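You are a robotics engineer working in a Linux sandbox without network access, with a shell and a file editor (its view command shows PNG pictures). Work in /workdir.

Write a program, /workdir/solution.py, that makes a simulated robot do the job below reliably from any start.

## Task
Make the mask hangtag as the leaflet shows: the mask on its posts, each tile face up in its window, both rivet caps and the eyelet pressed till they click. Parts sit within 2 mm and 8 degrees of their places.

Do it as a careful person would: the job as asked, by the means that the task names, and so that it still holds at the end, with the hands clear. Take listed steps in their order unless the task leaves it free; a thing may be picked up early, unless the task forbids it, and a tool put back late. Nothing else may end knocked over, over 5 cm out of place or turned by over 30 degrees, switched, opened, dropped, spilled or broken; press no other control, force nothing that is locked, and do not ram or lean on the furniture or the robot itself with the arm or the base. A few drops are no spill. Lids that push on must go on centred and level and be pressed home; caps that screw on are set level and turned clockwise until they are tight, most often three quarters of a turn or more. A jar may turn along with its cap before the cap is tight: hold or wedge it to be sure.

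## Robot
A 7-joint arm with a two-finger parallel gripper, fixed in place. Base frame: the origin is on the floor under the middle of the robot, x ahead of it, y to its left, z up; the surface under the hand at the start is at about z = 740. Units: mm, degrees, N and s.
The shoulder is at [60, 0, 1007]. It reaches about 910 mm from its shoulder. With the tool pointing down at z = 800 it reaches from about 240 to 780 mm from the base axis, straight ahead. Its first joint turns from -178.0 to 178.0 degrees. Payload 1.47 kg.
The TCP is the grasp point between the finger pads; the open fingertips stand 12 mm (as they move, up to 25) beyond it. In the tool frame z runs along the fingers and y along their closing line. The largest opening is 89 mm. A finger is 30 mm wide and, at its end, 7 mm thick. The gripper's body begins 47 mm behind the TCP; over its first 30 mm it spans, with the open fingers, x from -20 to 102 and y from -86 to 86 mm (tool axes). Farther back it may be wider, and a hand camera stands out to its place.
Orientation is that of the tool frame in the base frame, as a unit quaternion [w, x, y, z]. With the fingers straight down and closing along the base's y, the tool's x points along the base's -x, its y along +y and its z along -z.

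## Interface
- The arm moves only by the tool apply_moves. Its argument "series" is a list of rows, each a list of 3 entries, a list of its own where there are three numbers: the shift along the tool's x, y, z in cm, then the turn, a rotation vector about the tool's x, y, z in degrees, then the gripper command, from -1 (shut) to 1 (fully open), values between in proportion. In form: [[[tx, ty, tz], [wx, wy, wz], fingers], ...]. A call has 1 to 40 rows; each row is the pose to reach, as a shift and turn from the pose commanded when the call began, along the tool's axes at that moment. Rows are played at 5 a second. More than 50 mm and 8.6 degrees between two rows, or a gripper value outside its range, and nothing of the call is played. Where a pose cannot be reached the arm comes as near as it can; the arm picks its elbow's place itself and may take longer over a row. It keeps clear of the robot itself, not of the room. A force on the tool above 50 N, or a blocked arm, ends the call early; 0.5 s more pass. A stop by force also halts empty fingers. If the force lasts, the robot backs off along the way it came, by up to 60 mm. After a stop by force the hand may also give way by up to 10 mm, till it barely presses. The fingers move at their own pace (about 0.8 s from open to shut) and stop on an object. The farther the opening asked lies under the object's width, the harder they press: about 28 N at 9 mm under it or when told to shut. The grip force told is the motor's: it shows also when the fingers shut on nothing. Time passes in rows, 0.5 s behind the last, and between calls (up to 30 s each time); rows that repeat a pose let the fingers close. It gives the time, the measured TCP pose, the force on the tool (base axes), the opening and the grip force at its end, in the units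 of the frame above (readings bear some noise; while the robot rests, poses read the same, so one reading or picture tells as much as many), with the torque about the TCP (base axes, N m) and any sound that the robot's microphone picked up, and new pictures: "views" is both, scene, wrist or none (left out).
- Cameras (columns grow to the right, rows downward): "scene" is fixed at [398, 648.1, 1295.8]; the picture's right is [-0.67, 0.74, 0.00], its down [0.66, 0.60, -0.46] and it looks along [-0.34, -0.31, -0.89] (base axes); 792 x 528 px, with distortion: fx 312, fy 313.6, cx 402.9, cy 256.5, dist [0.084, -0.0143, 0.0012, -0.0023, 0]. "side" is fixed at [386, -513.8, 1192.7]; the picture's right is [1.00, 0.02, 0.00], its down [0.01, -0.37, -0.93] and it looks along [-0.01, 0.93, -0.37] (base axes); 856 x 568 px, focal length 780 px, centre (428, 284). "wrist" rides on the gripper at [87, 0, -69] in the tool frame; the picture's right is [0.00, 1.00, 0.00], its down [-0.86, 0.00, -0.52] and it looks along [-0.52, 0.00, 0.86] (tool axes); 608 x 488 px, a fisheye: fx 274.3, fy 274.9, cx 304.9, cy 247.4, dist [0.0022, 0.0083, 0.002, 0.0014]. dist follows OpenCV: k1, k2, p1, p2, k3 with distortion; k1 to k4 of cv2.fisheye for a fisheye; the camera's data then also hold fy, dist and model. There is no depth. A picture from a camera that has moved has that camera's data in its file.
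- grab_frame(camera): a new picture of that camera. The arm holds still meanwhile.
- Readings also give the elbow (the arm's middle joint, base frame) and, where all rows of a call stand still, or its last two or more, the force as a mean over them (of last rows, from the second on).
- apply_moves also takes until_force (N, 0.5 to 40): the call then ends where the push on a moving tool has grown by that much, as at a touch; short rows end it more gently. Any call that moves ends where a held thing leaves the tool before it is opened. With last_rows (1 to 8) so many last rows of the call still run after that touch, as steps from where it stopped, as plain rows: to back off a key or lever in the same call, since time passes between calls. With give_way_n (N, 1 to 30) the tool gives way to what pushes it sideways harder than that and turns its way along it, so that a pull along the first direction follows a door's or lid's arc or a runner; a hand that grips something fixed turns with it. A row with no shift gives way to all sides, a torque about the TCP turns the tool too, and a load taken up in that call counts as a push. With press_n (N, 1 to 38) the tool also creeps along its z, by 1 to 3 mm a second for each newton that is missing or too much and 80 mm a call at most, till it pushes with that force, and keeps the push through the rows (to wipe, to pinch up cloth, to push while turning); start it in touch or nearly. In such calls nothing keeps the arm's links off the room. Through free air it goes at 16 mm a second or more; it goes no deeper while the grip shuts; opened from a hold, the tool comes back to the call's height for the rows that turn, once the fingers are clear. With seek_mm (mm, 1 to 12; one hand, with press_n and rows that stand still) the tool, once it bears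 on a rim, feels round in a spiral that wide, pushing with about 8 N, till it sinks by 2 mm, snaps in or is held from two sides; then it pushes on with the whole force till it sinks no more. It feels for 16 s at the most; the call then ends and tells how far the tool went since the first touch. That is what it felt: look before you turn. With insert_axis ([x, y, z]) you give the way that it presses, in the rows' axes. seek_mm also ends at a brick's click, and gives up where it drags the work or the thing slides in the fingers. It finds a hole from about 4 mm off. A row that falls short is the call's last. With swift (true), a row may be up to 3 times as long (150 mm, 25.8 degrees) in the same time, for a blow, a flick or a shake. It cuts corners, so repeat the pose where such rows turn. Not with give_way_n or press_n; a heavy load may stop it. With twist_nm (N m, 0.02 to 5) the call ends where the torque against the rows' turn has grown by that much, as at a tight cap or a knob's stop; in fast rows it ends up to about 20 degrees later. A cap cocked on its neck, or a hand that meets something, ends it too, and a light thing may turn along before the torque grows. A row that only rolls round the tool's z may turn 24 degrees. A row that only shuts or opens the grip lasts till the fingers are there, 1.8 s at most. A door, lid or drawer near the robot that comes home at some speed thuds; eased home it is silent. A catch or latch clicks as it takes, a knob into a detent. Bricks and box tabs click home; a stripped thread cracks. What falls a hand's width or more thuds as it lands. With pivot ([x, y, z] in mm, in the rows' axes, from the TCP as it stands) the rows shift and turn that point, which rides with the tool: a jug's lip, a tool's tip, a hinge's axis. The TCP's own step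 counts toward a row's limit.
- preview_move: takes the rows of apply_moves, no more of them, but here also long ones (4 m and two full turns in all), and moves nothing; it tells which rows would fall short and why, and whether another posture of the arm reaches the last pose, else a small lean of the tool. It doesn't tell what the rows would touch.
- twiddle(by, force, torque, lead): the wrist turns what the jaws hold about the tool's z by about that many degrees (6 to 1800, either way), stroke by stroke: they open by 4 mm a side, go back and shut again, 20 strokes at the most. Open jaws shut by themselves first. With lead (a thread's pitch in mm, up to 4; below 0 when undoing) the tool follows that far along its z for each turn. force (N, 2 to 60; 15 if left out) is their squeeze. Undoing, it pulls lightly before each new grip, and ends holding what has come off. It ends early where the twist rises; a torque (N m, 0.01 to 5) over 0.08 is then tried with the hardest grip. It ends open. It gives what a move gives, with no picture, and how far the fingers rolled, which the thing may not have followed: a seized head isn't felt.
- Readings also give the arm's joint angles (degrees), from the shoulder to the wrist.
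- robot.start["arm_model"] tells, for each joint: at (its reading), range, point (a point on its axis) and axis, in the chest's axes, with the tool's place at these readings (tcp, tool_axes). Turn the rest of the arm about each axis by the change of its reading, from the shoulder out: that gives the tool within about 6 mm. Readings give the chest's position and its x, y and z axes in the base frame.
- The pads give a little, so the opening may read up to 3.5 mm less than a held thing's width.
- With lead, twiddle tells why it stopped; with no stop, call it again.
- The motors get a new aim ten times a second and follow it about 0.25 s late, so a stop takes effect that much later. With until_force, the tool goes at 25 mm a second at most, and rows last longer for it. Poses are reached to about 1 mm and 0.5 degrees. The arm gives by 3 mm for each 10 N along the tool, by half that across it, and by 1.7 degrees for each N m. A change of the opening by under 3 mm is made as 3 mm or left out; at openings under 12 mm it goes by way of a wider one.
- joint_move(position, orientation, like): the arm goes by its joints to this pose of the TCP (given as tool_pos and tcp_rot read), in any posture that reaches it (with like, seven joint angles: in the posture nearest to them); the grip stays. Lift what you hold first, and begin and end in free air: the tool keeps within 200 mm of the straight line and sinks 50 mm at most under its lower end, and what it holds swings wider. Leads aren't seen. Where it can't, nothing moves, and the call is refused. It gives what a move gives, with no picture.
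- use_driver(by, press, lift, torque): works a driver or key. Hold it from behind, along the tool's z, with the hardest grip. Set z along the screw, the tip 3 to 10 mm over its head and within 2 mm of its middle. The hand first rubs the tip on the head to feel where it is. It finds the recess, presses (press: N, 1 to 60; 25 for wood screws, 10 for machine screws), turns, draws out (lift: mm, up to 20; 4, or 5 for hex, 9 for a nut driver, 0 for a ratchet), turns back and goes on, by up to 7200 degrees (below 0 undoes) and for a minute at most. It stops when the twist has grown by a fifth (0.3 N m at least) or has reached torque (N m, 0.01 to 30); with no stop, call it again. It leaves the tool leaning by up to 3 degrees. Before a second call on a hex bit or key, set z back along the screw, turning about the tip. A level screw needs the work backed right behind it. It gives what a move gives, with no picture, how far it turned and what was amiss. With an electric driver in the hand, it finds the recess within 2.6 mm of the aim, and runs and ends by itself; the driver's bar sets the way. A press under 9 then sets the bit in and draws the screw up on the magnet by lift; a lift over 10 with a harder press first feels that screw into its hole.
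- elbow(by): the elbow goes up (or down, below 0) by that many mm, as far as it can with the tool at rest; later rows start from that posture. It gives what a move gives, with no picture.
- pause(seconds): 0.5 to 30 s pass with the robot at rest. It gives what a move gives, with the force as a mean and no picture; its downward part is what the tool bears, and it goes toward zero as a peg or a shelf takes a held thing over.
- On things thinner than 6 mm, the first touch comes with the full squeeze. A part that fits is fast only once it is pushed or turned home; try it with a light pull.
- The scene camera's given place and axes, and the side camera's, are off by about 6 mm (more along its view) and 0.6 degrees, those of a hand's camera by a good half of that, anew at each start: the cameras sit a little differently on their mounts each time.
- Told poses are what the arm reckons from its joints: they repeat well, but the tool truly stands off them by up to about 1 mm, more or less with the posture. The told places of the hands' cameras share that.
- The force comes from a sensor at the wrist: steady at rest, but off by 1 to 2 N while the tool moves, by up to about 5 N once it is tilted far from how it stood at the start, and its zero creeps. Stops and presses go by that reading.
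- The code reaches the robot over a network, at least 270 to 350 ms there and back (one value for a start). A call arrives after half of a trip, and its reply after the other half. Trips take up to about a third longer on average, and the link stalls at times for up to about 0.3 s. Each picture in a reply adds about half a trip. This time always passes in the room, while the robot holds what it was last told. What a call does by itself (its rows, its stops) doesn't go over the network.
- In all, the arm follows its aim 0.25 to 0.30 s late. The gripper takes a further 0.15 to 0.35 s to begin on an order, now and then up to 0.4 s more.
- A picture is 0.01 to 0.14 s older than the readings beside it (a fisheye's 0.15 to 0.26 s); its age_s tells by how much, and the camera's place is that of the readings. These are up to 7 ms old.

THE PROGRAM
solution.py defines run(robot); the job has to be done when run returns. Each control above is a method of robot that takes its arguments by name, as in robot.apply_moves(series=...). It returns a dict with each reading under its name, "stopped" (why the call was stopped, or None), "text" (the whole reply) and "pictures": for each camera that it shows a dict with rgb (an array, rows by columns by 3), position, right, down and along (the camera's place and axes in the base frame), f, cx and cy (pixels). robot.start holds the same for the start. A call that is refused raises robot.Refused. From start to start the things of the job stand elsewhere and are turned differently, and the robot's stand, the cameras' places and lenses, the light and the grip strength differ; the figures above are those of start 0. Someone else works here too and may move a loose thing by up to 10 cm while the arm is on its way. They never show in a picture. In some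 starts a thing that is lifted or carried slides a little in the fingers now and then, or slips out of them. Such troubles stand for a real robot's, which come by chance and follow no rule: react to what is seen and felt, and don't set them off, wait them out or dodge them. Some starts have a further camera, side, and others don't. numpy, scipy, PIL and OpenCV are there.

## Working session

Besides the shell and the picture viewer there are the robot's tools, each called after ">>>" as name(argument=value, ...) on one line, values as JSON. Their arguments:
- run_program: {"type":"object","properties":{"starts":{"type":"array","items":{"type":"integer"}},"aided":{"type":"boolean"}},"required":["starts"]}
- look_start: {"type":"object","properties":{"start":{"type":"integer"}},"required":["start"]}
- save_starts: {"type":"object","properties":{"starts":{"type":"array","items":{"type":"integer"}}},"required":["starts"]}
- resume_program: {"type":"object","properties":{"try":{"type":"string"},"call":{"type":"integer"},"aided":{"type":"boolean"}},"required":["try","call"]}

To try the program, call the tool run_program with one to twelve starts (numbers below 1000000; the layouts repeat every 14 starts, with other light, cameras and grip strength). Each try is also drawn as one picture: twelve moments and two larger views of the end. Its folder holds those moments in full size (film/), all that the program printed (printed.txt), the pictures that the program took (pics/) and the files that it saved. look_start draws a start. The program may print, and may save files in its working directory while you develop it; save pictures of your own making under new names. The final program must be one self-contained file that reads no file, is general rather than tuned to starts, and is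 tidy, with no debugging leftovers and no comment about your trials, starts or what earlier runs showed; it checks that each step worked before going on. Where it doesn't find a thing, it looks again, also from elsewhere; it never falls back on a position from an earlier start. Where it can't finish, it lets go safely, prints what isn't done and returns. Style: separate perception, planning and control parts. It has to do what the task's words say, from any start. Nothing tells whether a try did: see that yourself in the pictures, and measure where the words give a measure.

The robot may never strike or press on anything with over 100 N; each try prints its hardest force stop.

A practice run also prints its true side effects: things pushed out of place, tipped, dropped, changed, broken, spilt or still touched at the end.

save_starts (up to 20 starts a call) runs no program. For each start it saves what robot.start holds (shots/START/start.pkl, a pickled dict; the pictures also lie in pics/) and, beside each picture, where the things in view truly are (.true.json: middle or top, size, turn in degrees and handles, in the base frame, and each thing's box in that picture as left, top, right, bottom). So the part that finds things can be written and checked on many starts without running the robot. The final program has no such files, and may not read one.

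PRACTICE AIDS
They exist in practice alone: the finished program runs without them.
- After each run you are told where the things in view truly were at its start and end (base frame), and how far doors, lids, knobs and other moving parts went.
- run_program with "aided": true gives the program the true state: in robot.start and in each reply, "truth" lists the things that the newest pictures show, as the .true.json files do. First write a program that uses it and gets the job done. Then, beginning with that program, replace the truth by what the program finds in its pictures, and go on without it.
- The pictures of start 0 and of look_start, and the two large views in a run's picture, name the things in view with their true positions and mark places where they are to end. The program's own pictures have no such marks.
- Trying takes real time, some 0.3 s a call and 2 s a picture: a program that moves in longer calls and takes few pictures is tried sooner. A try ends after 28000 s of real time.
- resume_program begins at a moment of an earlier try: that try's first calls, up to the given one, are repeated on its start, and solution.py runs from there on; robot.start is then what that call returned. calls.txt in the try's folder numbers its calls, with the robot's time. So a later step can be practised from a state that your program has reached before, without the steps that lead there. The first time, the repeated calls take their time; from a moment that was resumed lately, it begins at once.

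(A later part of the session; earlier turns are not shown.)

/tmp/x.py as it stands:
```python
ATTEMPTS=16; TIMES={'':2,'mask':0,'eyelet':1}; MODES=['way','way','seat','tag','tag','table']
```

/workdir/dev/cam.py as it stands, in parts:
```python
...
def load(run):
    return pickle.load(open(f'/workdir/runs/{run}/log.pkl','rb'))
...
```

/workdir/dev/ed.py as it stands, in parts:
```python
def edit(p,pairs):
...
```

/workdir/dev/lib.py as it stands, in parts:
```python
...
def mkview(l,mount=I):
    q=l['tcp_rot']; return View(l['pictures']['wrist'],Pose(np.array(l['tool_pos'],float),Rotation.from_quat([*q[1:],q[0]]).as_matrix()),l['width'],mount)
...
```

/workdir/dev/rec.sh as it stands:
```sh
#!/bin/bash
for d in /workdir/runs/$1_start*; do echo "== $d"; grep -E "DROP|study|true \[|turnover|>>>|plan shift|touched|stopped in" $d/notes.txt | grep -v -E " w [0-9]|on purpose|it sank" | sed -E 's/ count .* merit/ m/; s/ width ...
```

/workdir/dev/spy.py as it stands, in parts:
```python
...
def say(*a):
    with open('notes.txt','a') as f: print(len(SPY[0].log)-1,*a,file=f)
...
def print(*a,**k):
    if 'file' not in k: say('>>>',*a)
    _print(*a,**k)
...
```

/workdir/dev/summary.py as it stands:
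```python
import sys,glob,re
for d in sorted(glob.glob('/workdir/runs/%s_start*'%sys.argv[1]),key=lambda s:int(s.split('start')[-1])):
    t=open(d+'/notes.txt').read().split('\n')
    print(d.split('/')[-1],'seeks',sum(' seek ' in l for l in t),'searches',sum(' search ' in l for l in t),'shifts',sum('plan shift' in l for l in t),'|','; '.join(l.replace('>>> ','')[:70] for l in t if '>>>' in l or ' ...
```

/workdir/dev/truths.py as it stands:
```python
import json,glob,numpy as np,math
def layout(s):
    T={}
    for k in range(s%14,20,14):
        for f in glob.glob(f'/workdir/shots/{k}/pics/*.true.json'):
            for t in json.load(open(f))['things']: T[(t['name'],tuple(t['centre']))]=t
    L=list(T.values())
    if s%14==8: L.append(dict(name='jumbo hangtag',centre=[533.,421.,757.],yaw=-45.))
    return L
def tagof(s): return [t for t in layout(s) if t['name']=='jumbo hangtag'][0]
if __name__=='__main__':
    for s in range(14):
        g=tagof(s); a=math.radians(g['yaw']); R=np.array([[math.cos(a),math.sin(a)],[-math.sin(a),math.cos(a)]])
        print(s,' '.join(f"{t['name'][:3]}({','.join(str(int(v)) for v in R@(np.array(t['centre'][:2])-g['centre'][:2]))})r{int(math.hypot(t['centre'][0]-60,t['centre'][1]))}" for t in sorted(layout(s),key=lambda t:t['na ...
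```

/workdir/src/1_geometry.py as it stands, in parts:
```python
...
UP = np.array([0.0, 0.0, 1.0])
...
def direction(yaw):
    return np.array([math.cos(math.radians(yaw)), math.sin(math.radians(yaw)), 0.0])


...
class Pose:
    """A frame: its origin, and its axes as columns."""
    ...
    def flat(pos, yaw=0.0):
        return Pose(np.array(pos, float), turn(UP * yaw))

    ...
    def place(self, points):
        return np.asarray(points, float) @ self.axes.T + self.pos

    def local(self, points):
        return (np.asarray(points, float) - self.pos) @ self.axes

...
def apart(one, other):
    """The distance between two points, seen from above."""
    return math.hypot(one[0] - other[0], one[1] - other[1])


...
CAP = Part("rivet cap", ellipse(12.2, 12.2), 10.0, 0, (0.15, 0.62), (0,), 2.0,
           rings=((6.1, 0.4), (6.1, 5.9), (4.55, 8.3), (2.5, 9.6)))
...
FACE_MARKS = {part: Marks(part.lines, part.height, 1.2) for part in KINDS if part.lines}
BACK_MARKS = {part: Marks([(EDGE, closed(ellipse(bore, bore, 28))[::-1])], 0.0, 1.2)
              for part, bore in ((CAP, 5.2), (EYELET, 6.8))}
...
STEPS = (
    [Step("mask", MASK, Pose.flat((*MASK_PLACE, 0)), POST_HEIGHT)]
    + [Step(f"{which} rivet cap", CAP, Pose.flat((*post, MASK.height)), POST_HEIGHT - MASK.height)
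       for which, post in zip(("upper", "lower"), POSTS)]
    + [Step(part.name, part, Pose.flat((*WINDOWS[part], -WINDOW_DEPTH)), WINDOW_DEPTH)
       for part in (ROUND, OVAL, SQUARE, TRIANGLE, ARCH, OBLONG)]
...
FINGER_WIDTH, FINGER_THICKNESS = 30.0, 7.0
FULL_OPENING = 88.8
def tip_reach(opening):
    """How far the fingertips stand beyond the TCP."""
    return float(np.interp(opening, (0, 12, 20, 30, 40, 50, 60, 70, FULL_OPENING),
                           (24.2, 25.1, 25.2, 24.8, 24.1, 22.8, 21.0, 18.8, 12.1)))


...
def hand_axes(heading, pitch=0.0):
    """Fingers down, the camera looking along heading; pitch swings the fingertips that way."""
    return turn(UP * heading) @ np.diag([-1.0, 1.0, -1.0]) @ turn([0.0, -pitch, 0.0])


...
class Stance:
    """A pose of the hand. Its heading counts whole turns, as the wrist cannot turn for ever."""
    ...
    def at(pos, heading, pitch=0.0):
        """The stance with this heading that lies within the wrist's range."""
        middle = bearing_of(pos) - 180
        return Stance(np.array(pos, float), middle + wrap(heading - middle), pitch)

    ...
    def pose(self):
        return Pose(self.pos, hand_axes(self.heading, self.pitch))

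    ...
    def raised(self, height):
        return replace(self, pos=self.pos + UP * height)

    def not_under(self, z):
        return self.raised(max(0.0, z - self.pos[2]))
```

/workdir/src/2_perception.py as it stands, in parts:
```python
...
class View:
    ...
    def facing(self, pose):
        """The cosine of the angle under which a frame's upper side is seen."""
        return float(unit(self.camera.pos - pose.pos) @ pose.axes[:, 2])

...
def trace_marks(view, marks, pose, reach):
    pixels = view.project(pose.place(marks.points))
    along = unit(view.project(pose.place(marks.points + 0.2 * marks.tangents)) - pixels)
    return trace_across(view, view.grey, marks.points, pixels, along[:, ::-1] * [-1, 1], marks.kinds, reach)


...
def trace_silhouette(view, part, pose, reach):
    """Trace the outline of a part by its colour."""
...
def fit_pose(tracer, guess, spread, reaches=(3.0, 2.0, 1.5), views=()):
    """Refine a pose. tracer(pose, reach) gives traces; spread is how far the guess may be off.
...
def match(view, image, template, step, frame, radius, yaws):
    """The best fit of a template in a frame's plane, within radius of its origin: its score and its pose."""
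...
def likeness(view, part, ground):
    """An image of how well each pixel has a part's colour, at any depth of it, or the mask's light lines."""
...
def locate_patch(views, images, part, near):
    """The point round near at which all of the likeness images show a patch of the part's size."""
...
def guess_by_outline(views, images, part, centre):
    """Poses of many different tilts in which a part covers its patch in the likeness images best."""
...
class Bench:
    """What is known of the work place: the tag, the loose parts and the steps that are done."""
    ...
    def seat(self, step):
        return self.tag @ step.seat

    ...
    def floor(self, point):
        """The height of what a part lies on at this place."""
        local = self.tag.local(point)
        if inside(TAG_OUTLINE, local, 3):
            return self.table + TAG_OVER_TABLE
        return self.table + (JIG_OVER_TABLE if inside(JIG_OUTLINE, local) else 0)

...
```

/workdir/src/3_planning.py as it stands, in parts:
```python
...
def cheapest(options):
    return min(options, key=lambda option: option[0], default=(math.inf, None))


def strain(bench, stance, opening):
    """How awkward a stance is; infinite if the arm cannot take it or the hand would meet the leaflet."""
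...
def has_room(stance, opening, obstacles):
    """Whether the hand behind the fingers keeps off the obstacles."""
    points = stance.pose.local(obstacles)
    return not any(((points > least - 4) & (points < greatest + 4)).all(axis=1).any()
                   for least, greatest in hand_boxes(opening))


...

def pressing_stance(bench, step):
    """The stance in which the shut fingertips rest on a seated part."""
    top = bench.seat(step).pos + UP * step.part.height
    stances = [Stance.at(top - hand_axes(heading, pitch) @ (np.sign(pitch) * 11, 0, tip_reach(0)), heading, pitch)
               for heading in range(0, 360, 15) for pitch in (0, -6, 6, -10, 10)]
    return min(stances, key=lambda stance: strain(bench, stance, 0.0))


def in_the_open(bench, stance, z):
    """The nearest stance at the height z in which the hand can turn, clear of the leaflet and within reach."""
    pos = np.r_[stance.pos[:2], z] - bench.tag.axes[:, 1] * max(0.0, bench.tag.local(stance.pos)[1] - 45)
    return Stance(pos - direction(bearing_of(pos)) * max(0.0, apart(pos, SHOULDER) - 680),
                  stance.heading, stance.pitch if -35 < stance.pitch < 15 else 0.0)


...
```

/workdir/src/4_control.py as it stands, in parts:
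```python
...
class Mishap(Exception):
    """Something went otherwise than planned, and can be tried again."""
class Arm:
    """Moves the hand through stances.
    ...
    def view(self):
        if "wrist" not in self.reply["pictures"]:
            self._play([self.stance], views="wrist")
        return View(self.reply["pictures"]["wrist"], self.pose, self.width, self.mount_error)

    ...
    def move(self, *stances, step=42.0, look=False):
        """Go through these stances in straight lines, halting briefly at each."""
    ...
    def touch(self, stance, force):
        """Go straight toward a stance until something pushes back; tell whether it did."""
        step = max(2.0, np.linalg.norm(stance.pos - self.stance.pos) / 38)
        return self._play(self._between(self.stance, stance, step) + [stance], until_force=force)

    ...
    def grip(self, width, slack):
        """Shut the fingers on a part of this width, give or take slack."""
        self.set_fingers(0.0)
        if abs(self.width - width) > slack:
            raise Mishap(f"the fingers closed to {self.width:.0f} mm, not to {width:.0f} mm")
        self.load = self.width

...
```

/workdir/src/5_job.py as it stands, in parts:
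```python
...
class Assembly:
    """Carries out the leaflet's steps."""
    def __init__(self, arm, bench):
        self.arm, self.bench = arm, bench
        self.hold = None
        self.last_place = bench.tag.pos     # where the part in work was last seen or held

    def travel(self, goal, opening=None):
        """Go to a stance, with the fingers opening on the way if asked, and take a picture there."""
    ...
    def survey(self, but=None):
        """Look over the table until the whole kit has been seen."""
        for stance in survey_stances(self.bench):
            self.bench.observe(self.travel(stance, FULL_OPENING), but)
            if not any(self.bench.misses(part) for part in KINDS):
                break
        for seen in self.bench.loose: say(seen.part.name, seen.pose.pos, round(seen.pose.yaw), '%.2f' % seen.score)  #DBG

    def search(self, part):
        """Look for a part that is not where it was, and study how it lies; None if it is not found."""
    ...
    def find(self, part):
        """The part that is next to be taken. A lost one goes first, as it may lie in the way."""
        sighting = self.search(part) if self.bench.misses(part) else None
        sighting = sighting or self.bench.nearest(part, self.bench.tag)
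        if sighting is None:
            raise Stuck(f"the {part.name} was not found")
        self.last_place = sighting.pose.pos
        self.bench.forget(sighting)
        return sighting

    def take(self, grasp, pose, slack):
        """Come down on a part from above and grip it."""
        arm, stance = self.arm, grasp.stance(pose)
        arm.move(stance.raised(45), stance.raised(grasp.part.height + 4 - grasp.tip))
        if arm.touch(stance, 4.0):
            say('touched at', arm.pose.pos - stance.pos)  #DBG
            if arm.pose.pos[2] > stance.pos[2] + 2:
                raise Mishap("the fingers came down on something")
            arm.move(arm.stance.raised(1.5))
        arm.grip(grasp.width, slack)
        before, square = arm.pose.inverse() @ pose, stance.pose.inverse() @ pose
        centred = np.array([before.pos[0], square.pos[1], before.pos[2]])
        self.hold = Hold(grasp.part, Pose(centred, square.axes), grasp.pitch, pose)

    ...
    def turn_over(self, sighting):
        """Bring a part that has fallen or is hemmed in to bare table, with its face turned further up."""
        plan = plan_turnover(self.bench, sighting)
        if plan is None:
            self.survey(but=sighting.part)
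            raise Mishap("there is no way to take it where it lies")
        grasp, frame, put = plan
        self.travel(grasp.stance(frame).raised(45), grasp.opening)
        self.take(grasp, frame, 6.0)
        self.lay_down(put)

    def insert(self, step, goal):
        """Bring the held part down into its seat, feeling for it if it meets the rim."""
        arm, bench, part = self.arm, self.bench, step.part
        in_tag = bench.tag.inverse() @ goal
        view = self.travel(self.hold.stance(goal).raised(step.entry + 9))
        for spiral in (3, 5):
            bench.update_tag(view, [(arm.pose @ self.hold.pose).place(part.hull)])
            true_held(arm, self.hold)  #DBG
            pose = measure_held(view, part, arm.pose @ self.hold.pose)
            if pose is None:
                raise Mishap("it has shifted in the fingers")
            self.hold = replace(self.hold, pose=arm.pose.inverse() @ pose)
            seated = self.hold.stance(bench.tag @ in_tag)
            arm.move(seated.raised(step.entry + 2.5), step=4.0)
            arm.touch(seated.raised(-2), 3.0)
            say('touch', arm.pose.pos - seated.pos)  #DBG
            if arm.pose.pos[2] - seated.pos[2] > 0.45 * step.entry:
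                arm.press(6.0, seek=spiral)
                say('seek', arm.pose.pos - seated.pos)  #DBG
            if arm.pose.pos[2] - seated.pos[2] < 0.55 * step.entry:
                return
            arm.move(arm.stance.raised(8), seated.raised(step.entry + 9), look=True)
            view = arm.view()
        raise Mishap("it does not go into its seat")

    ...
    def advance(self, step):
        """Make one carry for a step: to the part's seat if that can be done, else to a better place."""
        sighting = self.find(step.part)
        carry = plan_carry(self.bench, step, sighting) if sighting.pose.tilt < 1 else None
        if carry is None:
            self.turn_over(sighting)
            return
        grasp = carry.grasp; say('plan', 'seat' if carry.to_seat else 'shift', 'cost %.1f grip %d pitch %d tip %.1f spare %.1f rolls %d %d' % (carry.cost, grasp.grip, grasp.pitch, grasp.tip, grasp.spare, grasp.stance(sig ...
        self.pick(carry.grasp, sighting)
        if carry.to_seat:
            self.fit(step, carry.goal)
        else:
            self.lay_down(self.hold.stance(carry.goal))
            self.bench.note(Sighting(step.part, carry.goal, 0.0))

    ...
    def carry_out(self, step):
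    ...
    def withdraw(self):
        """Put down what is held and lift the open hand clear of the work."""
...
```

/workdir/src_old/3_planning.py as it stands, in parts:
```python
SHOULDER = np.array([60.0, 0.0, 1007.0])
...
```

>>> run_program(starts=[102,103,104,105,106,107,108], aided=true)

```text
start 102: the program ran to its end; ended at 437 s after 168 calls; force stops 0; side effects: none; picture: runs/022_start102/film.png
truly, at the start (base frame, mm): chipboard mask middle [329.0, 473.0, 756.0], turned -44.0 degrees; round tile middle [256.0, 339.0, 745.0], turned 74.0 degrees; square tile middle [559.0, 29.0, 745.0], turned -178.0 degrees; oval tile middle [550.0, 262.0, 745.0], turned -138.0 degrees; oblong tile middle [676.0, 47.0, 745.0], turned 40.0 degrees; arched tile middle [480.0, 195.0, 745.0], turned 142.0 degrees; triangular tile middle [576.0, 81.0, 745.0], turned 82.0 degrees; rivet cap middle [206.0, 286.0, 745.0], turned -103.0 degrees; rivet cap middle [260.0, 396.0, 745.0], turned 147.0 degrees; eyelet middle [349.0, 408.0, 745.0], turned 97.0 degrees; jumbo hangtag middle [428.0, 315.0, 757.0], turned -45.0 degrees
truly, at the end (base frame, mm): chipboard mask middle [384.0, 299.0, 757.0], turned -45.0 degrees; round tile middle [493.0, 330.0, 757.0], turned 62.0 degrees; square tile middle [473.0, 310.0, 757.0], turned -135.0 degrees; oval tile middle [453.0, 291.0, 757.0], turned 135.0 degrees; oblong tile middle [433.0, 271.0, 757.0], turned 135.0 degrees; arched tile middle [414.0, 250.0, 757.0], turned -45.0 degrees; triangular tile middle [392.0, 231.0, 757.0], turned 74.0 degrees; rivet cap middle [362.0, 276.0, 764.0], turned -74.0 degrees; rivet cap middle [405.0, 320.0, 764.0], turned 177.0 degrees; eyelet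 middle [491.0, 378.0, 755.0], turned -89.0 degrees; jumbo hangtag middle [428.0, 315.0, 757.0], turned -45.0 degrees; hangtag leaflet middle [549.0, 519.0, 873.0], turned -47.0 degrees
oval tile: the fingers closed to 0 mm, not to 17 mm
The hangtag is complete.

start 103: the program ran to its end; ended at 377 s after 150 calls; force stops 0; side effects: none; picture: runs/022_start103/film.png
truly, at the start (base frame, mm): chipboard mask middle [351.0, 495.0, 756.0], turned -47.0 degrees; round tile middle [319.0, 406.0, 745.0], turned -128.0 degrees; square tile middle [597.0, 316.0, 745.0], turned 112.0 degrees; oval tile middle [548.0, 186.0, 745.0], turned 139.0 degrees; oblong tile middle [747.0, 96.0, 745.0], turned -117.0 degrees; arched tile middle [454.0, 114.0, 745.0], turned 129.0 degrees; triangular tile middle [630.0, 222.0, 745.0], turned 42.0 degrees; rivet cap middle [432.0, 479.0, 745.0], turned 29.0 degrees; rivet cap middle [288.0, 356.0, 745.0], turned -2.0 degrees; eyelet middle [288.0, 438.0, 745.0], turned 68.0 degrees; jumbo hangtag middle [463.0, 350.0, 757.0], turned -45.0 degrees
truly, at the end (base frame, mm): chipboard mask middle [420.0, 335.0, 757.0], turned -45.0 degrees; round tile middle [528.0, 365.0, 757.0], turned 173.0 degrees; square tile middle [508.0, 346.0, 757.0], turned 45.0 degrees; oval tile middle [488.0, 326.0, 757.0], turned 136.0 degrees; oblong tile middle [468.0, 306.0, 757.0], turned -45.0 degrees; arched tile middle [449.0, 286.0, 757.0], turned -45.0 degrees; triangular tile middle [427.0, 267.0, 757.0], turned 74.0 degrees; rivet cap middle [440.0, 355.0, 764.0], turned -30.0 degrees; rivet cap middle [397.0, 312.0, 764.0], turned 29.0 degrees; eyelet middle [527.0, 413.0, 755.0], turned -2.0 degrees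; jumbo hangtag middle [464.0, 350.0, 757.0], turned -45.0 degrees; hangtag leaflet middle [722.0, 533.0, 873.0], turned -43.0 degrees
The hangtag is complete.

start 104: the program ran to its end; ended at 402 s after 152 calls; force stops 0; side effects: none; picture: runs/022_start104/film.png
truly, at the start (base frame, mm): chipboard mask middle [285.0, 654.0, 756.0], turned -35.0 degrees; round tile middle [243.0, 499.0, 745.0], turned -159.0 degrees; square tile middle [548.0, 403.0, 745.0], turned 79.0 degrees; oval tile middle [602.0, 233.0, 745.0], turned -58.0 degrees; oblong tile middle [634.0, 393.0, 745.0], turned -6.0 degrees; arched tile middle [474.0, 376.0, 745.0], turned -6.0 degrees; triangular tile middle [450.0, 277.0, 745.0], turned 58.0 degrees; rivet cap middle [554.0, 501.0, 745.0], turned -60.0 degrees; rivet cap middle [180.0, 450.0, 745.0], turned -55.0 degrees; eyelet middle [277.0, 380.0, 745.0], turned -96.0 degrees; spacer middle [675.0, 39.0, 744.0], turned -45.0 degrees; jumbo hangtag middle [392.0, 492.0, 757.0], turned -45.0 degrees; blue ring middle [742.0, 92.0, 749.0], turned -45.0 degrees
truly, at the end (base frame, mm): chipboard mask middle [349.0, 476.0, 757.0], turned -45.0 degrees; round tile middle [457.0, 507.0, 757.0], turned -174.0 degrees; square tile middle [437.0, 486.0, 757.0], turned 135.0 degrees; oval tile middle [417.0, 467.0, 757.0], turned 135.0 degrees; oblong tile middle [397.0, 447.0, 757.0], turned 135.0 degrees; arched tile middle [378.0, 427.0, 757.0], turned -45.0 degrees; triangular tile middle [356.0, 409.0, 757.0], turned 75.0 degrees; rivet cap middle [369.0, 497.0, 764.0], turned -60.0 degrees; rivet cap middle [326.0, 453.0, 764.0], turned 80.0 degrees; eyelet middle [456.0, 555.0, 755.0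], turned 57.0 degrees; jumbo hangtag middle [393.0, 492.0, 757.0], turned -45.0 degrees; hangtag leaflet middle [518.0, 781.0, 873.0], turned -43.0 degrees
square tile: the fingers closed to 0 mm, not to 19 mm
The hangtag is complete.

start 105: the program ran to its end; ended at 617 s after 218 calls; force stops 0; side effects: none; picture: runs/022_start105/film.png
truly, at the start (base frame, mm): chipboard mask middle [389.0, 545.0, 756.0], turned -45.0 degrees; round tile middle [702.0, 133.0, 745.0], turned -45.0 degrees; square tile middle [527.0, 213.0, 745.0], turned 113.0 degrees; oval tile middle [603.0, 77.0, 745.0], turned 116.0 degrees; oblong tile middle [357.0, 385.0, 745.0], turned 26.0 degrees; arched tile middle [757.0, 260.0, 745.0], turned -174.0 degrees; triangular tile middle [628.0, 300.0, 745.0], turned -11.0 degrees; rivet cap middle [403.0, 459.0, 745.0], turned 146.0 degrees; rivet cap middle [261.0, 472.0, 745.0], turned 73.0 degrees; eyelet middle [290.0, 593.0, 745.0], turned -54.0 degrees; jumbo hangtag middle [498.0, 386.0, 757.0], turned -45.0 degrees
truly, at the end (base frame, mm): chipboard mask middle [455.0, 370.0, 757.0], turned -45.0 degrees; round tile middle [563.0, 401.0, 757.0], turned 148.0 degrees; square tile middle [543.0, 381.0, 757.0], turned 135.0 degrees; oval tile middle [523.0, 361.0, 757.0], turned 135.0 degrees; oblong tile middle [504.0, 341.0, 757.0], turned -45.0 degrees; arched tile middle [484.0, 321.0, 757.0], turned -45.0 degrees; triangular tile middle [466.0, 304.0, 757.0], turned -45.0 degrees; rivet cap middle [475.0, 390.0, 764.0], turned 97.0 degrees; rivet cap middle [432.0, 347.0, 764.0], turned -152.0 degrees; eyelet middle [561.0, 449.0, 755.0], turned -92.0 degrees; jumbo hangtag middle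 [499.0, 386.0, 757.0], turned -45.0 degrees; hangtag leaflet middle [630.0, 602.0, 873.0], turned -47.0 degrees
lower rivet cap: it slipped
round tile: it slipped
triangular tile: it no longer lies where it was seen
The hangtag is complete.

start 106: the program ran to its end; ended at 434 s after 157 calls; force stops 0; side effects: none; picture: runs/022_start106/film.png
truly, at the start (base frame, mm): chipboard mask middle [425.0, 577.0, 756.0], turned -22.0 degrees; round tile middle [647.0, 273.0, 745.0], turned 7.0 degrees; square tile middle [711.0, 259.0, 745.0], turned -17.0 degrees; oval tile middle [547.0, 238.0, 745.0], turned -127.0 degrees; oblong tile middle [384.0, 451.0, 745.0], turned 8.0 degrees; arched tile middle [515.0, 549.0, 745.0], turned -125.0 degrees; triangular tile middle [604.0, 219.0, 745.0], turned 122.0 degrees; rivet cap middle [368.0, 360.0, 745.0], turned -132.0 degrees; rivet cap middle [343.0, 607.0, 745.0], turned 57.0 degrees; eyelet middle [241.0, 551.0, 745.0], turned -105.0 degrees
truly, at the end (base frame, mm): chipboard mask middle [491.0, 405.0, 757.0], turned -46.0 degrees; round tile middle [598.0, 435.0, 757.0], turned 22.0 degrees; square tile middle [579.0, 416.0, 757.0], turned 45.0 degrees; oval tile middle [559.0, 396.0, 757.0], turned 136.0 degrees; oblong tile middle [539.0, 376.0, 757.0], turned -45.0 degrees; arched tile middle [519.0, 356.0, 757.0], turned -44.0 degrees; triangular tile middle [500.0, 335.0, 757.0], turned -165.0 degrees; rivet cap middle [511.0, 426.0, 764.0], turned -92.0 degrees; rivet cap middle [467.0, 383.0, 764.0], turned 72.0 degrees; eyelet middle [597.0, 484.0, 755.0], turned 0.0 degrees; jumbo hangtag middle [534.0, 421.0, 757.0], turned -45.0 degrees; hangtag leaflet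 middle [650.0, 718.0, 873.0], turned -54.0 degrees
oblong tile: it slipped
The hangtag is complete.

start 107: the program ran to its end; ended at 355 s after 142 calls; force stops 0; side effects: none; picture: runs/022_start107/film.png
truly, at the start (base frame, mm): chipboard mask middle [380.0, 617.0, 756.0], turned -47.0 degrees; round tile middle [373.0, 319.0, 745.0], turned -56.0 degrees; square tile middle [274.0, 403.0, 745.0], turned -81.0 degrees; oval tile middle [567.0, 227.0, 745.0], turned 63.0 degrees; oblong tile middle [559.0, 110.0, 745.0], turned -133.0 degrees; arched tile middle [653.0, 323.0, 745.0], turned 5.0 degrees; triangular tile middle [493.0, 288.0, 745.0], turned -173.0 degrees; rivet cap middle [262.0, 696.0, 745.0], turned -153.0 degrees; rivet cap middle [291.0, 488.0, 745.0], turned 165.0 degrees; eyelet middle [238.0, 455.0, 745.0], turned -41.0 degrees
truly, at the end (base frame, mm): chipboard mask middle [454.0, 441.0, 757.0], turned -45.0 degrees; round tile middle [563.0, 472.0, 757.0], turned -54.0 degrees; square tile middle [543.0, 451.0, 757.0], turned -45.0 degrees; oval tile middle [524.0, 432.0, 757.0], turned -45.0 degrees; oblong tile middle [504.0, 412.0, 757.0], turned -45.0 degrees; arched tile middle [484.0, 392.0, 757.0], turned -44.0 degrees; triangular tile middle [465.0, 370.0, 757.0], turned -165.0 degrees; rivet cap middle [432.0, 418.0, 764.0], turned -151.0 degrees; rivet cap middle [475.0, 461.0, 764.0], turned -165.0 degrees; eyelet middle [562.0, 519.0, 755.0], turned -56.0 degrees; jumbo hangtag middle [499.0, 456.0, 757.0], turned -45.0 degrees; hangtag leaflet middle [771.0, 603.0, 873.0], turned -54.0 degrees
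The hangtag is complete.

start 108: the program ran to its end; ended at 359 s after 144 calls; force stops 0; side effects: none; picture: runs/022_start108/film.png
truly, at the start (base frame, mm): chipboard mask middle [389.0, 615.0, 756.0], turned -45.0 degrees; round tile middle [392.0, 499.0, 745.0], turned -38.0 degrees; square tile middle [669.0, 248.0, 745.0], turned -142.0 degrees; oval tile middle [352.0, 341.0, 745.0], turned -116.0 degrees; oblong tile middle [553.0, 158.0, 745.0], turned 145.0 degrees; arched tile middle [799.0, 315.0, 745.0], turned -150.0 degrees; triangular tile middle [588.0, 280.0, 745.0], turned -93.0 degrees; rivet cap middle [463.0, 260.0, 745.0], turned -30.0 degrees; rivet cap middle [308.0, 502.0, 745.0], turned 171.0 degrees; eyelet middle [282.0, 455.0, 745.0], turned -73.0 degrees; jumbo hangtag middle [498.0, 456.0, 757.0], turned -45.0 degrees
truly, at the end (base frame, mm): chipboard mask middle [455.0, 441.0, 757.0], turned -45.0 degrees; round tile middle [563.0, 471.0, 757.0], turned -53.0 degrees; square tile middle [543.0, 451.0, 757.0], turned -45.0 degrees; oval tile middle [524.0, 431.0, 757.0], turned 135.0 degrees; oblong tile middle [504.0, 411.0, 757.0], turned 135.0 degrees; arched tile middle [484.0, 392.0, 757.0], turned -45.0 degrees; triangular tile middle [466.0, 374.0, 757.0], turned -45.0 degrees; rivet cap middle [432.0, 418.0, 764.0], turned 30.0 degrees; rivet cap middle [476.0, 461.0, 764.0], turned -159.0 degrees; eyelet middle [562.0, 519.0, 755.0], turned 47.0 degrees; jumbo hangtag middle [499.0, 456.0, 757.0], turned -45.0 degrees; hangtag leaflet middle [702.0, 659.0, 873.0], turned -38.0 degrees
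triangular tile: it slipped
The hangtag is complete.
```

```bash
cd /workdir; python3 dev/summary.py 022; for s in 102 104; do grep -B3 -A9 "closed to 0" runs/022_start$s/notes.txt | cut -c1-150; echo; done; bash dev/rec.sh 022 | cut -c1-700
```

```text
022_start102 seeks 3 searches 1 shifts 1 | 67 oval tile: the fingers closed to 0 mm, not to 17 mm; 168 The hangtag is complete.
022_start103 seeks 2 searches 0 shifts 1 | 150 The hangtag is complete.
022_start104 seeks 1 searches 1 shifts 0 | 77 square tile: the fingers closed to 0 mm, not to 19 mm; 152 The hangtag is complete.
022_start105 seeks 3 searches 4 shifts 1 | 46 lower rivet cap: it slipped; 73 round tile: it slipped; 144 triangular tile: it no longer lies where it was seen; 218 The hangtag is complete.
022_start106 seeks 3 searches 1 shifts 1 | 129 oblong tile: it slipped; 157 The hangtag is complete.
022_start107 seeks 1 searches 0 shifts 0 | 142 The hangtag is complete.
022_start108 seeks 1 searches 0 shifts 1 | 89 triangular tile: it slipped; 144 The hangtag is complete.
63 seated? round tile [ 0.  -0.1 -0.1] yaw 0.0 tilt 0.1 64 1.00
63 ===== oval tile
63 plan seat cost 0.9 grip 180 pitch 0 tip 5.5 spare 14.0 rolls -13 81 [551.  261.9 739.8] [453.5 290.  751.4]
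67 >>> oval tile: the fingers closed to 0 mm, not to 17 mm
71 search [509.5 239.8 859.9]
71 suspect [621.4 323.  745.4] 0.79
71 suspect [549.3 184.8 745.4] 0.51
71 suspect [607.4 377.1 745.4] 0.48
71 suspect [581.4 347.1 745.4] 0.46
71 suspect [561.3 375.1 745.4] 0.44
71 suspect [496.9 310.2 760.2] 0.43
71 suspect [545.3 182.8 745.4] 1.13
71 suspect [591.4 421.2 745.4] 0.02

73 seated? oval tile [ 0.3 -0.1 -0.2] yaw 0.1 tilt 0.3 64 1.00
73 ===== square tile
73 plan seat cost 0.0 grip 180 pitch 0 tip 5.5 spare 14.0 rolls 50 7 [548.7 403.1 739.6] [436.7 487.1 750.6]
77 >>> square tile: the fingers closed to 0 mm, not to 19 mm
81 search [512.5 373.2 859.7]
81 suspect [536.2 324.3 745.2] 0.69
85 study square tile [533.6 316.9 744.8] tilt 0 count 425 share 0.83 merit 271
85   true [533.0, 317.0, 745.0] tilt 0 yaw 89.0 | seen yaw -0
85 plan seat cost 0.0 grip 180 pitch 0 tip 5.5 spare 14.0 rolls 34 7 [533.6 316.9 739.3] [436.7 487.1 750.6]
91   true [ 0.1 -0.1 -0.6] yaw -0 tilt 1 w 18.7
91 held [-0.3  0.1 -0.1] yaw 0.6 55 0.86 free [-1.2  0.2  0.6] [-1.  -1.5 -1. ] 58
93 touch [ 0.2 -0.3  2.5]
94     ['the tool went since the first touch: [-1.2, -2.4, 0.3]', 'stopped in row 2: it sank and bears again, or is held from two sides; the commanded

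== /workdir/runs/022_start102
67 >>> oval tile: the fingers closed to 0 mm, not to 17 mm; study oval tile [545.4 183.1 745. ] tilt 0 m 252;  TRUE tilt 0; plan shift cost 6.3 grip 0 pitch 0 tip 4.0 spare 14.0 rolls 63 -13 ; >>> The hangtag is complete.;

== /workdir/runs/022_start103
96 plan shift cost 6.3 grip 0 pitch 0 tip 4.0 spare 14.0 rolls 67 -21 ; >>> The hangtag is complete.;

== /workdir/runs/022_start104
77 >>> square tile: the fingers closed to 0 mm, not to 19 mm; study square tile [533.6 316.9 744.8] tilt 0 m 271;  TRUE tilt 0; >>> The hangtag is complete.;

== /workdir/runs/022_start105
46     ['stopped in row 7: the held thing left the tool; >>> lower rivet cap: it slipped; study rivet cap [239.6 445.7 745.1] tilt 1 m 133;  TRUE tilt 0;     ['stopped in row 19: the held thing left the tool; >>> round tile: it slipped; study round tile [567.5 371.8 758.6] tilt 34 m 258;  TRUE tilt 32; turnover cost 2.7 tilt 34 take 0 put -25 aside -8 tip 6.3 r 78 -75 ; study round tile [561.  281.4 745.4] tilt 0 m 357;  TRUE tilt 0; >>> triangular tile: it no longer lies where it was seen; study triangular tile [691.  226.4 745.7] tilt 1 m 299;  TRUE tilt 0; plan shift cost 15.2 grip 0 pitch -20 tip 1.5 spare 14.0 rolls 15 -16 ; >>> The hangtag is complete.;

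== /workdir/runs/022_start106
32 study rivet cap [368.1 360.4 745.1] tilt 3 m 109;  TRUE tilt 0; plan shift cost 10.7 grip 270 pitch -8 tip 1.5 spare 14.0 rolls 84 -28 ;     ['stopped in row 15: the held thing left the tool; >>> oblong tile: it slipped; >>> The hangtag is complete.;

== /workdir/runs/022_start107
142 >>> The hangtag is complete.;

== /workdir/runs/022_start108
89     ['stopped in row 13: the held thing left the tool; >>> triangular tile: it slipped; plan shift cost 16.7 grip 0 pitch -26 tip 1.5 spare 14.0 rolls -7 -17 ; >>> The hangtag is complete.;
```

```bash
cd /workdir; for s in 63 64 66; do echo == $s; grep -E "=====|STUCK|DROP" runs/021_start$s/notes.txt | cut -c1-60 | tr '\n' ';' | sed -E 's/ \[[-0-9. ]*\]//g; s/===== //g' | cut -c1-1100; echo; done; grep -l "log.pkl" dev/*.py; head -5 runs/021_start63/calls.txt | cut -c1-200; pwd; cat dev/cam.py | grep -A6 "def load"
```

```text
== 63
17 mask;28 upper rivet cap;36 DROP tag -42;257 >>> STUCK the upper rivet cap could not be fitted;257 lower rivet cap;265 DROP table -51;285 DROP seat 0;377 round tile;386 DROP seat 0;426 DROP tag -36;450 oval tile;490 DROP tag -44;523 square tile;531 DROP table -50;551 DROP way 0;585 triangular tile;593 DROP tag -40;633 DROP seat 0;672 arched tile;689 DROP tag -22;722 DROP seat 0;748 oblong tile;756 DROP tag -28;774 DROP table -57;846 eyelet;854 DROP table -62;

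== 64
15 mask;26 upper rivet cap;34 DROP table -57;68 DROP way 0;90 lower rivet cap;101 DROP seat 0;144 DROP way 0;165 round tile;174 DROP tag -29;208 DROP way 0;234 oval tile;242 DROP seat 0;279 DROP way 0;504 >>> STUCK the oval tile could not be fitted;504 square tile;512 DROP table -51;762 >>> STUCK the square tile could not be fitted;762 triangular tile;770 DROP way 0;788 DROP way 0;813 arched tile;821 DROP seat 0;842 DROP way 0;901 oblong tile;909 DROP table -45;947 DROP seat 0;973 eyelet;981 DROP way -6;

== 66
15 mask;26 upper rivet cap;34 DROP way 0;84 DROP table -51;115 lower rivet cap;126 DROP tag -40;146 DROP table -55;169 round tile;178 DROP tag -38;215 DROP seat 0;220 oval tile;228 DROP way 0;246 DROP way 0;289 square tile;297 DROP way 0;389 DROP tag -44;420 triangular tile;428 DROP way 0;447 DROP way 0;467 arched tile;484 DROP seat 0;521 DROP tag -23;558 oblong tile;566 DROP seat 0;569 eyelet;577 DROP way -6;

dev/base.py
dev/cam.py
dev/spy.py
1 3.8 s apply_moves
2 7.8 s apply_moves
3 11.8 s apply_moves
4 15.1 s apply_moves
5 18.1 s apply_moves
/workdir
def load(run):
    return pickle.load(open(f'/workdir/runs/{run}/log.pkl','rb'))
def save(name,im): cv2.imwrite('/workdir/v/'+name,im[...,::-1] if im.ndim==3 else im)
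def grid(ims,n):
    h=max(i.shape[0] for i in ims); w=max(i.shape[1] for i in ims)
    out=np.zeros((h*((len(ims)+n-1)//n),w*n,3),np.uint8)
    for k,i in enumerate(ims):
```

```bash
cd /workdir; cat > /tmp/p.py <<'EOF'
import sys; sys.path.insert(0,'dev')
from ed import edit
edit('src/3_planning.py',[
(("def pressing_stance(bench, step):","def in_the_open("),'''def resting_stances(top, pitches):
    """Stances in which the shut fingertips rest on a point."""
    return [Stance.at(top - hand_axes(heading, pitch) @ (np.sign(pitch) * 11, 0, tip_reach(0)), heading, pitch)
            for heading in range(0, 360, 15) for pitch in pitches]


def pressing_stance(bench, step):
    """The stance in which the shut fingertips rest on a seated part."""
    stances = resting_stances(bench.seat(step).pos + UP * step.part.height, (0, -6, 6, -10, 10))
    return min(stances, key=lambda stance: strain(bench, stance, 0.0))


def plan_drag(bench, sighting):
    """The stance that rests the shut fingertips on a part, or None, and the shift that draws it into the open."""
    corners, obstacles = sighting.pose.place(sighting.part.hull), bench.obstacles()
    top = corners[corners[:, 2] > corners[:, 2].max() - 0.5].mean(axis=0)
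    walls = obstacles[obstacles[:, 2] > corners[:, 2].min() + 1]

    def openness(shift):
        room = sum(np.linalg.norm((walls - top - shift * share)[:, :2], axis=1).min(initial=30.0)
                   for share in (0.2, 0.4, 0.6, 0.8, 1.0))
        return room - 0.1 * abs(apart(top + shift, SHOULDER) - 500)

    def is_clear(stance):
        x, y, z = stance.pose.local(obstacles).T
        under = (abs(x) < FINGER_WIDTH / 2 + 2) & (abs(y) < FINGER_THICKNESS + 2) & (z < tip_reach(0) + 1)
        return not under.any() and has_room(stance, 0.0, obstacles)

    _, stance = cheapest((strain(bench, stance, 0.0), stance) for stance in resting_stances(top, (0, -10, 10, -25))
                         if strain(bench, stance, 0.0) < math.inf and is_clear(stance))
    return stance, max((direction(way) * 28 for way in range(0, 360, 15)), key=openness)


''')])
edit('src/5_job.py',[
("""        self.last_place = bench.tag.pos     # where the part in work was last seen or held
""","""        self.last_place = bench.tag.pos     # where the part in work was last seen or held
        self.balked_at = None               # where it lay when it could not be taken
"""),
("        self.last_place = sighting.pose.pos\n","        self.last_place = sighting.pose.place(part.middle)\n"),
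("""        arm, stance = self.arm, grasp.stance(pose)
        arm.move(stance.raised(45)""","""        arm, stance = self.arm, grasp.stance(pose)
        self.balked_at = self.last_place
        arm.move(stance.raised(45)"""),
("""        arm.grip(grasp.width, slack)
""","""        arm.grip(grasp.width, slack)
        self.balked_at = None
"""),
("""        if plan is None:
            self.survey(but=sighting.part)
""","""        if plan is None:
            self.balked_at = self.last_place
            self.survey(but=sighting.part)
"""),
("""    def insert(self, step, goal):""",'''    def drag(self, sighting):
        """Draw a part that cannot be taken where it lies into the open, under the shut fingertips."""
        arm, self.balked_at = self.arm, None
        stance, shift = plan_drag(self.bench, sighting)
        if stance is None:
            raise Mishap("the fingertips have no room on it")
        self.travel(stance.raised(14), 0.0)
        say('drag', stance.pos, stance.pitch, shift)  #DBG
        if arm.touch(stance.raised(-4), 2.5):
            say('drag touch', arm.pose.pos - stance.pos, arm.reply['wrist_force'])  #DBG
            arm.move(arm.stance.raised(-1))
            arm.touch(replace(arm.stance, pos=arm.stance.pos + shift), 8.0)
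            say('drag end', arm.pose.pos - stance.pos, arm.reply['wrist_force'])  #DBG
        arm.move(arm.stance.raised(14))

    def insert(self, step, goal):'''),
("""        sighting = self.find(step.part)
        carry =""","""        sighting = self.find(step.part)
        if self.balked_at is not None and apart(self.balked_at, self.last_place) < 5:
            self.drag(sighting)
            return
        carry ="""),
])
EOF
python3 /tmp/p.py
cat > dev/r1.py <<'EOF'
# resume harness: RUN, DONE (number of finished steps), TODO (step names), NEAR (tag frame)
def work(robot):
    mp,ma,tp,ty=pickle.load(open('/tmp/cal_%s.pkl'%RUN,'rb'))
    arm=Arm(robot); arm.mount_error=Pose(mp,ma); robot.log[0]['cal']=(mp,ma,tp,ty); tag=Pose.flat(tp,ty)
    arm.move(arm.stance.not_under(tp[2]+70)); arm.opening=FULL_OPENING
    arm.move(Stance.at(tag.pos+UP*110,tag.yaw-90),look=True)
    b=Bench(tag,[arm.view()]); b.done=list(STEPS[:DONE]); w=Assembly(arm,b)
    b.rest=REST and Pose.flat(REST,tag.yaw)
    w.survey(but=[s for s in STEPS if s.name==TODO[0]][0].part if SKIP else None); w.last_place=tag.place(NEAR)
    for s in STEPS:
        if s.name in TODO:
            try: w.carry_out(s)
            except Stuck as e: print('STUCK',e)
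    w.withdraw()
REST=None; SKIP=False
EOF
python3 - <<'EOF'
import pickle
for s in (63,64,65,66):
    L=pickle.load(open(f'/workdir/runs/021_start{s}/log.pkl','rb')); pickle.dump(L[0]['cal'],open(f'/tmp/cal_{s}.pkl','wb'))
EOF
echo "RUN=63; DONE=1; TODO=['upper rivet cap']; NEAR=(-62,-17,0); ATTEMPTS=7" > /tmp/x.py; cat dev/r1.py /tmp/x.py > /tmp/h.py; ./build.sh dev /tmp/h.py; sed -n '/DROP/,+14p' runs/021_start63/notes.txt | head -18 | cut -c1-130
```

```text
1933 solution.py
36 DROP tag [452.1 397.8 806.3] -42
36 >>> upper rivet cap: dropped on purpose
41 seated? upper rivet cap [0.  0.4 0. ] yaw 0.0 tilt 0.0 19 0.40
47 search [419.  364.3 860.3]
47 suspect [444.3 418.3 754.3] 0.54
51 study rivet cap [441.  417.2 754. ] tilt 9 count 135 share 0.70 merit 77
51   true [441.0, 417.0, 754.0] tilt 0 yaw 140.0 | seen yaw -28
51 plan shift cost 6.1 grip 315 pitch 0 tip 6.5 spare 14.0 rolls -59 78 [441.  417.2 749. ] [378.4 435.5 740.6]
57 >>> upper rivet cap: the fingers closed to 0 mm, not to 12 mm
61 search [409.3 382.5 860.3]
61 suspect [445.4 419.7 754.3] 0.50
62 search [484.5 399.3 860.3]
62 suspect [445.1 418.  754.3] 0.72
66 study rivet cap [443.1 418.4 753.2] tilt 48 count 107 share 0.56 merit 49
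66   true [443.0, 418.0, 754.0] tilt 0 yaw 138.0 | seen yaw 16
265 DROP table [602.8 207.4 782.3] -51
265 >>> lower rivet cap: dropped on purpose
270 search [558.7 190.3 860.3]
```

>>> resume_program(try="021_start63", call=60, aided=true)

```text
start 63: the program ran to its end; ended at 591 s after 134 calls; force stops 0; side effects: none; picture: runs/023_start63/film.png
truly, at the start (base frame, mm): chipboard mask middle [389.0, 545.0, 756.0], turned -45.0 degrees; round tile middle [702.0, 133.0, 745.0], turned -45.0 degrees; square tile middle [527.0, 213.0, 745.0], turned 113.0 degrees; oval tile middle [603.0, 77.0, 745.0], turned 116.0 degrees; oblong tile middle [357.0, 385.0, 745.0], turned 26.0 degrees; arched tile middle [757.0, 260.0, 745.0], turned -174.0 degrees; triangular tile middle [628.0, 300.0, 745.0], turned -11.0 degrees; rivet cap middle [403.0, 459.0, 745.0], turned 146.0 degrees; rivet cap middle [261.0, 472.0, 745.0], turned 73.0 degrees; eyelet middle [290.0, 593.0, 745.0], turned -54.0 degrees; jumbo hangtag middle [498.0, 386.0, 757.0], turned -45.0 degrees
truly, at the end (base frame, mm): chipboard mask middle [455.0, 370.0, 757.0], turned -45.0 degrees; round tile middle [702.0, 133.0, 745.0], turned -45.0 degrees; square tile middle [527.0, 213.0, 745.0], turned 113.0 degrees; oval tile middle [603.0, 77.0, 745.0], turned 116.0 degrees; oblong tile middle [357.0, 385.0, 745.0], turned 26.0 degrees; arched tile middle [757.0, 260.0, 745.0], turned -174.0 degrees; triangular tile middle [628.0, 300.0, 745.0], turned -11.0 degrees; rivet cap middle [413.0, 463.0, 745.0], turned 68.0 degrees; rivet cap middle [261.0, 472.0, 745.0], turned 73.0 degrees; eyelet middle [290.0, 593.0, 745.0], turned -54.0 degrees; jumbo hangtag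 middle [499.0, 385.0, 757.0], turned -45.0 degrees; hangtag leaflet middle [630.0, 602.0, 873.0], turned -47.0 degrees
upper rivet cap: the fingers closed to 0 mm, not to 13 mm
upper rivet cap: there is no way to take it where it lies
upper rivet cap: the fingers closed to 0 mm, not to 13 mm
STUCK the upper rivet cap could not be fitted
```

```bash
cd /workdir; grep -v -E "suspect|^[0-9]+ (mask|round|square|oval|oblong|arched|triang|eyelet|rivet)" runs/023_start63/notes.txt | cut -c1-170
```

```text
14 ===== upper rivet cap
15 search [411.4 383.2 860.3]
19 study rivet cap [442.3 416.7 752.7] tilt 80 count 115 share 0.60 merit 57
19   true [443.0, 418.0, 754.0] tilt 0 yaw 138.0 | seen yaw -2
19 turnover cost 103.3 tilt 80 take 0 put 0 aside -10 tip 9.3 width 12.8 spare 14.0 rolls -11 -73 [443.4 418.1 745.9] [399.9 474.5 774.7]
25 >>> upper rivet cap: the fingers closed to 0 mm, not to 13 mm
29 search [410.5 382.1 860.3]
33 study rivet cap [443.4 417.6 753.2] tilt 52 count 112 share 0.58 merit 54
33   true [444.0, 417.0, 754.0] tilt 0 yaw 141.0 | seen yaw -10
35 drag [444.1 416.7 782.8] 0 [-19.8  19.8   0. ]
36 drag touch [ 0.6 -0.2  0.5] [-0.4, 0.2, 0.5]
38 drag end [-12.9  12.2   0.4] [-0.1, -0.7, 0.5]
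44 search [411.7 383.  860.3]
48 study rivet cap [439.6 421.7 753.8] tilt 15 count 122 share 0.64 merit 64
48   true [440.0, 421.0, 754.0] tilt 0 yaw 140.0 | seen yaw 1
62 >>> upper rivet cap: there is no way to take it where it lies
63 search [408.2 386.8 860.3]
67 study rivet cap [439.5 421.6 753.8] tilt 18 count 119 share 0.62 merit 61
67   true [440.0, 421.0, 754.0] tilt 0 yaw 140.0 | seen yaw -5
71 drag [439.8 421.3 783. ] 0 [-19.8  19.8   0. ]
72 drag touch [0.  0.1 0.4] [-0.3, -0.1, 0.5]
74 drag end [-5.8  5.4  0.4] [-0.1, -0.3, 0.3]
80 search [408.  386.6 860.3]
84 study rivet cap [437.5 423.5 753.6] tilt 43 count 130 share 0.68 merit 72
84   true [438.0, 424.0, 754.0] tilt 0 yaw 140.0 | seen yaw -23
84 turnover cost 71.6 tilt 43 take 0 put -45 aside -10 tip 9.3 width 13.4 spare 14.0 rolls -101 -76 [438.7 423.6 746.1] [416.2 454.9 772.2]
91 >>> upper rivet cap: the fingers closed to 0 mm, not to 13 mm
97 search [406.2 388.4 860.3]
101 study rivet cap [437.7 423.4 754.2] tilt 20 count 134 share 0.70 merit 76
101   true [438.0, 424.0, 754.0] tilt 0 yaw 140.0 | seen yaw 32
103 drag [438.  423.4 783.4] 0 [-19.8  19.8   0. ]
104 drag touch [0.3 0.2 0. ] [-0.1, -0.4, 1.1]
106 drag end [-19.5  20.3  -1.1] [0.1, -0.5, 0.3]
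112 search [406.5 388.4 860.3]
113 search [481.4 406.  860.3]
117 search [415.5 464.8 860.3]
121 study rivet cap [422.6 440.7 744.8] tilt 178 count 269 share 0.88 merit 177
121   true [422.0, 441.0, 745.0] tilt 180 yaw -130.0 | seen yaw 69
121 turnover cost 43.2 tilt 178 take 16 put -62 aside -5 tip 0.3 width 12.3 spare 14.0 rolls -79 77 [422.6 440.7 740.1] [387.2 472.3 765.3]
130 >>> STUCK the upper rivet cap could not be fitted
```

```bash
cd /workdir; cat > dev/g1.py <<'EOF'
# collect all studies of turned parts from the logged runs
import sys,re; sys.path.insert(0,'dev')
from lib import *
out=[]
for d in sorted(glob.glob('runs/01[89]_*')+glob.glob('runs/02*_start*')):
    r=d.split('/')[-1]
    try: N=open(d+'/notes.txt').read().split('\n')
    except OSError: continue
    ks=[(int(l.split()[0]),l,N[i+1]) for i,l in enumerate(N) if re.match(r'\d+ study (rivet|eyelet)',l)]
    if not ks: continue
    L=load(r); mp,ma,tp,ty=L[0]['cal']; m=Pose(mp,ma); tag=Pose.flat(tp,ty)
    g=Bench(tag,[mkview(l,m) for l in L[1:5] if l['pictures']]).ground; last=None
    for k,l,nx in ks:
        name='rivet cap' if 'rivet' in l else 'eyelet'; c=np.array(re.search(r'\[(.*?)\]',l).group(1).split(),float)
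        ts=[t for t in L[k].get('truth',[]) if name in t['name'] and apart(t['centre'],c)<8]
        if not ts: continue
        key=(tuple(ts[0]['centre']),ts[0]['tilt'])
        if key==last: continue
        last=key; V=[l for l in L[max(0,k-8):k+1] if l['pictures']][-4:]
        out.append(dict(run=r,k=k,name=name,c=c,t=ts[0],g=g,tag=(tp,ty),m=(mp,ma),V=[{a:l[a] for a in('pictures','tcp_rot','tool_pos','width')} for l in V]))
pickle.dump(out,open('/tmp/ring_cases.pkl','wb')); print(len(out),sum(o['name']=='eyelet' for o in out))
EOF
python3 dev/g1.py
cat > dev/g2.py <<'EOF'
import sys; sys.path.insert(0,'dev')
import lib; from lib import *
from multiprocessing import Pool
cv2.setNumThreads(1)
C=[c for c in pickle.load(open('/tmp/ring_cases.pkl','rb')) if c['name']=='rivet cap']
def one(c):
    part=CAP; views=[mkview(l,Pose(*c['m'])) for l in c['V']]
    def tracer(pose,reach):
        traces=[trace_silhouette(view,part,pose,reach) for view in views]
        for view in views:
            marks=(FACE_MARKS if view.facing(pose)>0 else BACK_MARKS).get(part)
            if marks and abs(view.facing(pose))>0.3: traces.append(trace_marks(view,marks,pose,min(reach,2.0)))
        return traces
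    merit=lambda f: f.count*(1-0.3/max(f.share,.01))
    images=[likeness(v,part,c['g']) for v in views]; centre=locate_patch(views,images,part,c['c'])
    fit=max((fit_pose(tracer,g,(3,3,3,15,15,15),views=views) for g in guess_by_outline(views,images,part,centre)),key=merit)
    mid=fit.pose.place(part.middle); b=Bench.__new__(Bench); b.tag=Pose.flat(*c['tag']); b.table=b.tag.pos[2]-14.8
    up=max((fit_pose(tracer,Pose.flat(mid-part.middle+UP*dz),(2,2,2,.3,.3,.01),views=views) for dz in(-1,0,1)),key=merit)
    return '%s %d true %d | best tilt %.0f m %.0f low %.1f | up m %.0f ratio %.2f low %.1f'%(c['run'],c['k'],c['t']['tilt'],fit.pose.tilt,merit(fit),fit.pose.place(part.hull)[:,2].min()-b.floor(mid),merit(up),merit(up)/merit(fit),up.pose.pos[2]-b.floor(mid))
with Pool(2) as p: R=p.map(one,C)
for r in sorted(R,key=lambda r:-float(r.split('ratio ')[1].split()[0])): print(r.replace('_start','/'))
EOF
time OMP_NUM_THREADS=1 python3 dev/g2.py > /tmp/g2.txt; wc -l /tmp/g2.txt; awk '{ok=($4<8 && $8<12); if(!ok) print}' /tmp/g2.txt | head -32
```

```text
90 53
37 /tmp/g2.txt
023/63 33 true 0 | best tilt 52 m 55 low -3.7 | up m 44 ratio 0.80 low -0.3
021/63 351 true 0 | best tilt 50 m 42 low -3.7 | up m 31 ratio 0.74 low -0.2
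023/63 48 true 0 | best tilt 14 m 67 low -1.4 | up m 46 ratio 0.69 low -0.4
021/65 83 true 180 | best tilt 180 m 150 low -0.4 | up m 99 ratio 0.66 low 2.7
021/63 97 true 0 | best tilt 53 m 63 low -3.9 | up m 41 ratio 0.65 low -0.4
023/63 121 true 180 | best tilt 179 m 177 low -0.2 | up m 112 ratio 0.64 low 3.2
021/63 66 true 0 | best tilt 48 m 49 low -3.8 | up m 29 ratio 0.60 low -0.4
021/63 301 true 180 | best tilt 179 m 162 low 0.1 | up m 97 ratio 0.60 low 3.2
021/63 248 true 0 | best tilt 80 m 50 low -3.6 | up m 27 ratio 0.54 low -0.4
021/64 116 true 31 | best tilt 27 m 116 low 0.2 | up m 57 ratio 0.49 low 2.3
021/63 320 true 0 | best tilt 81 m 60 low -3.5 | up m 24 ratio 0.40 low -0.5
023/63 19 true 0 | best tilt 49 m 46 low -3.5 | up m 17 ratio 0.38 low -0.4
021/64 43 true 90 | best tilt 90 m 123 low -0.5 | up m 36 ratio 0.30 low 2.0
018/57 85 true 90 | best tilt 88 m 118 low 0.1 | up m 25 ratio 0.22 low 2.9
021/65 102 true 90 | best tilt 91 m 128 low -0.6 | up m 28 ratio 0.22 low 1.5
021/63 334 true 90 | best tilt 90 m 127 low -0.2 | up m 21 ratio 0.17 low 2.3
real	1m20.044s
user	2m28.589s
sys	0m0.486s
```

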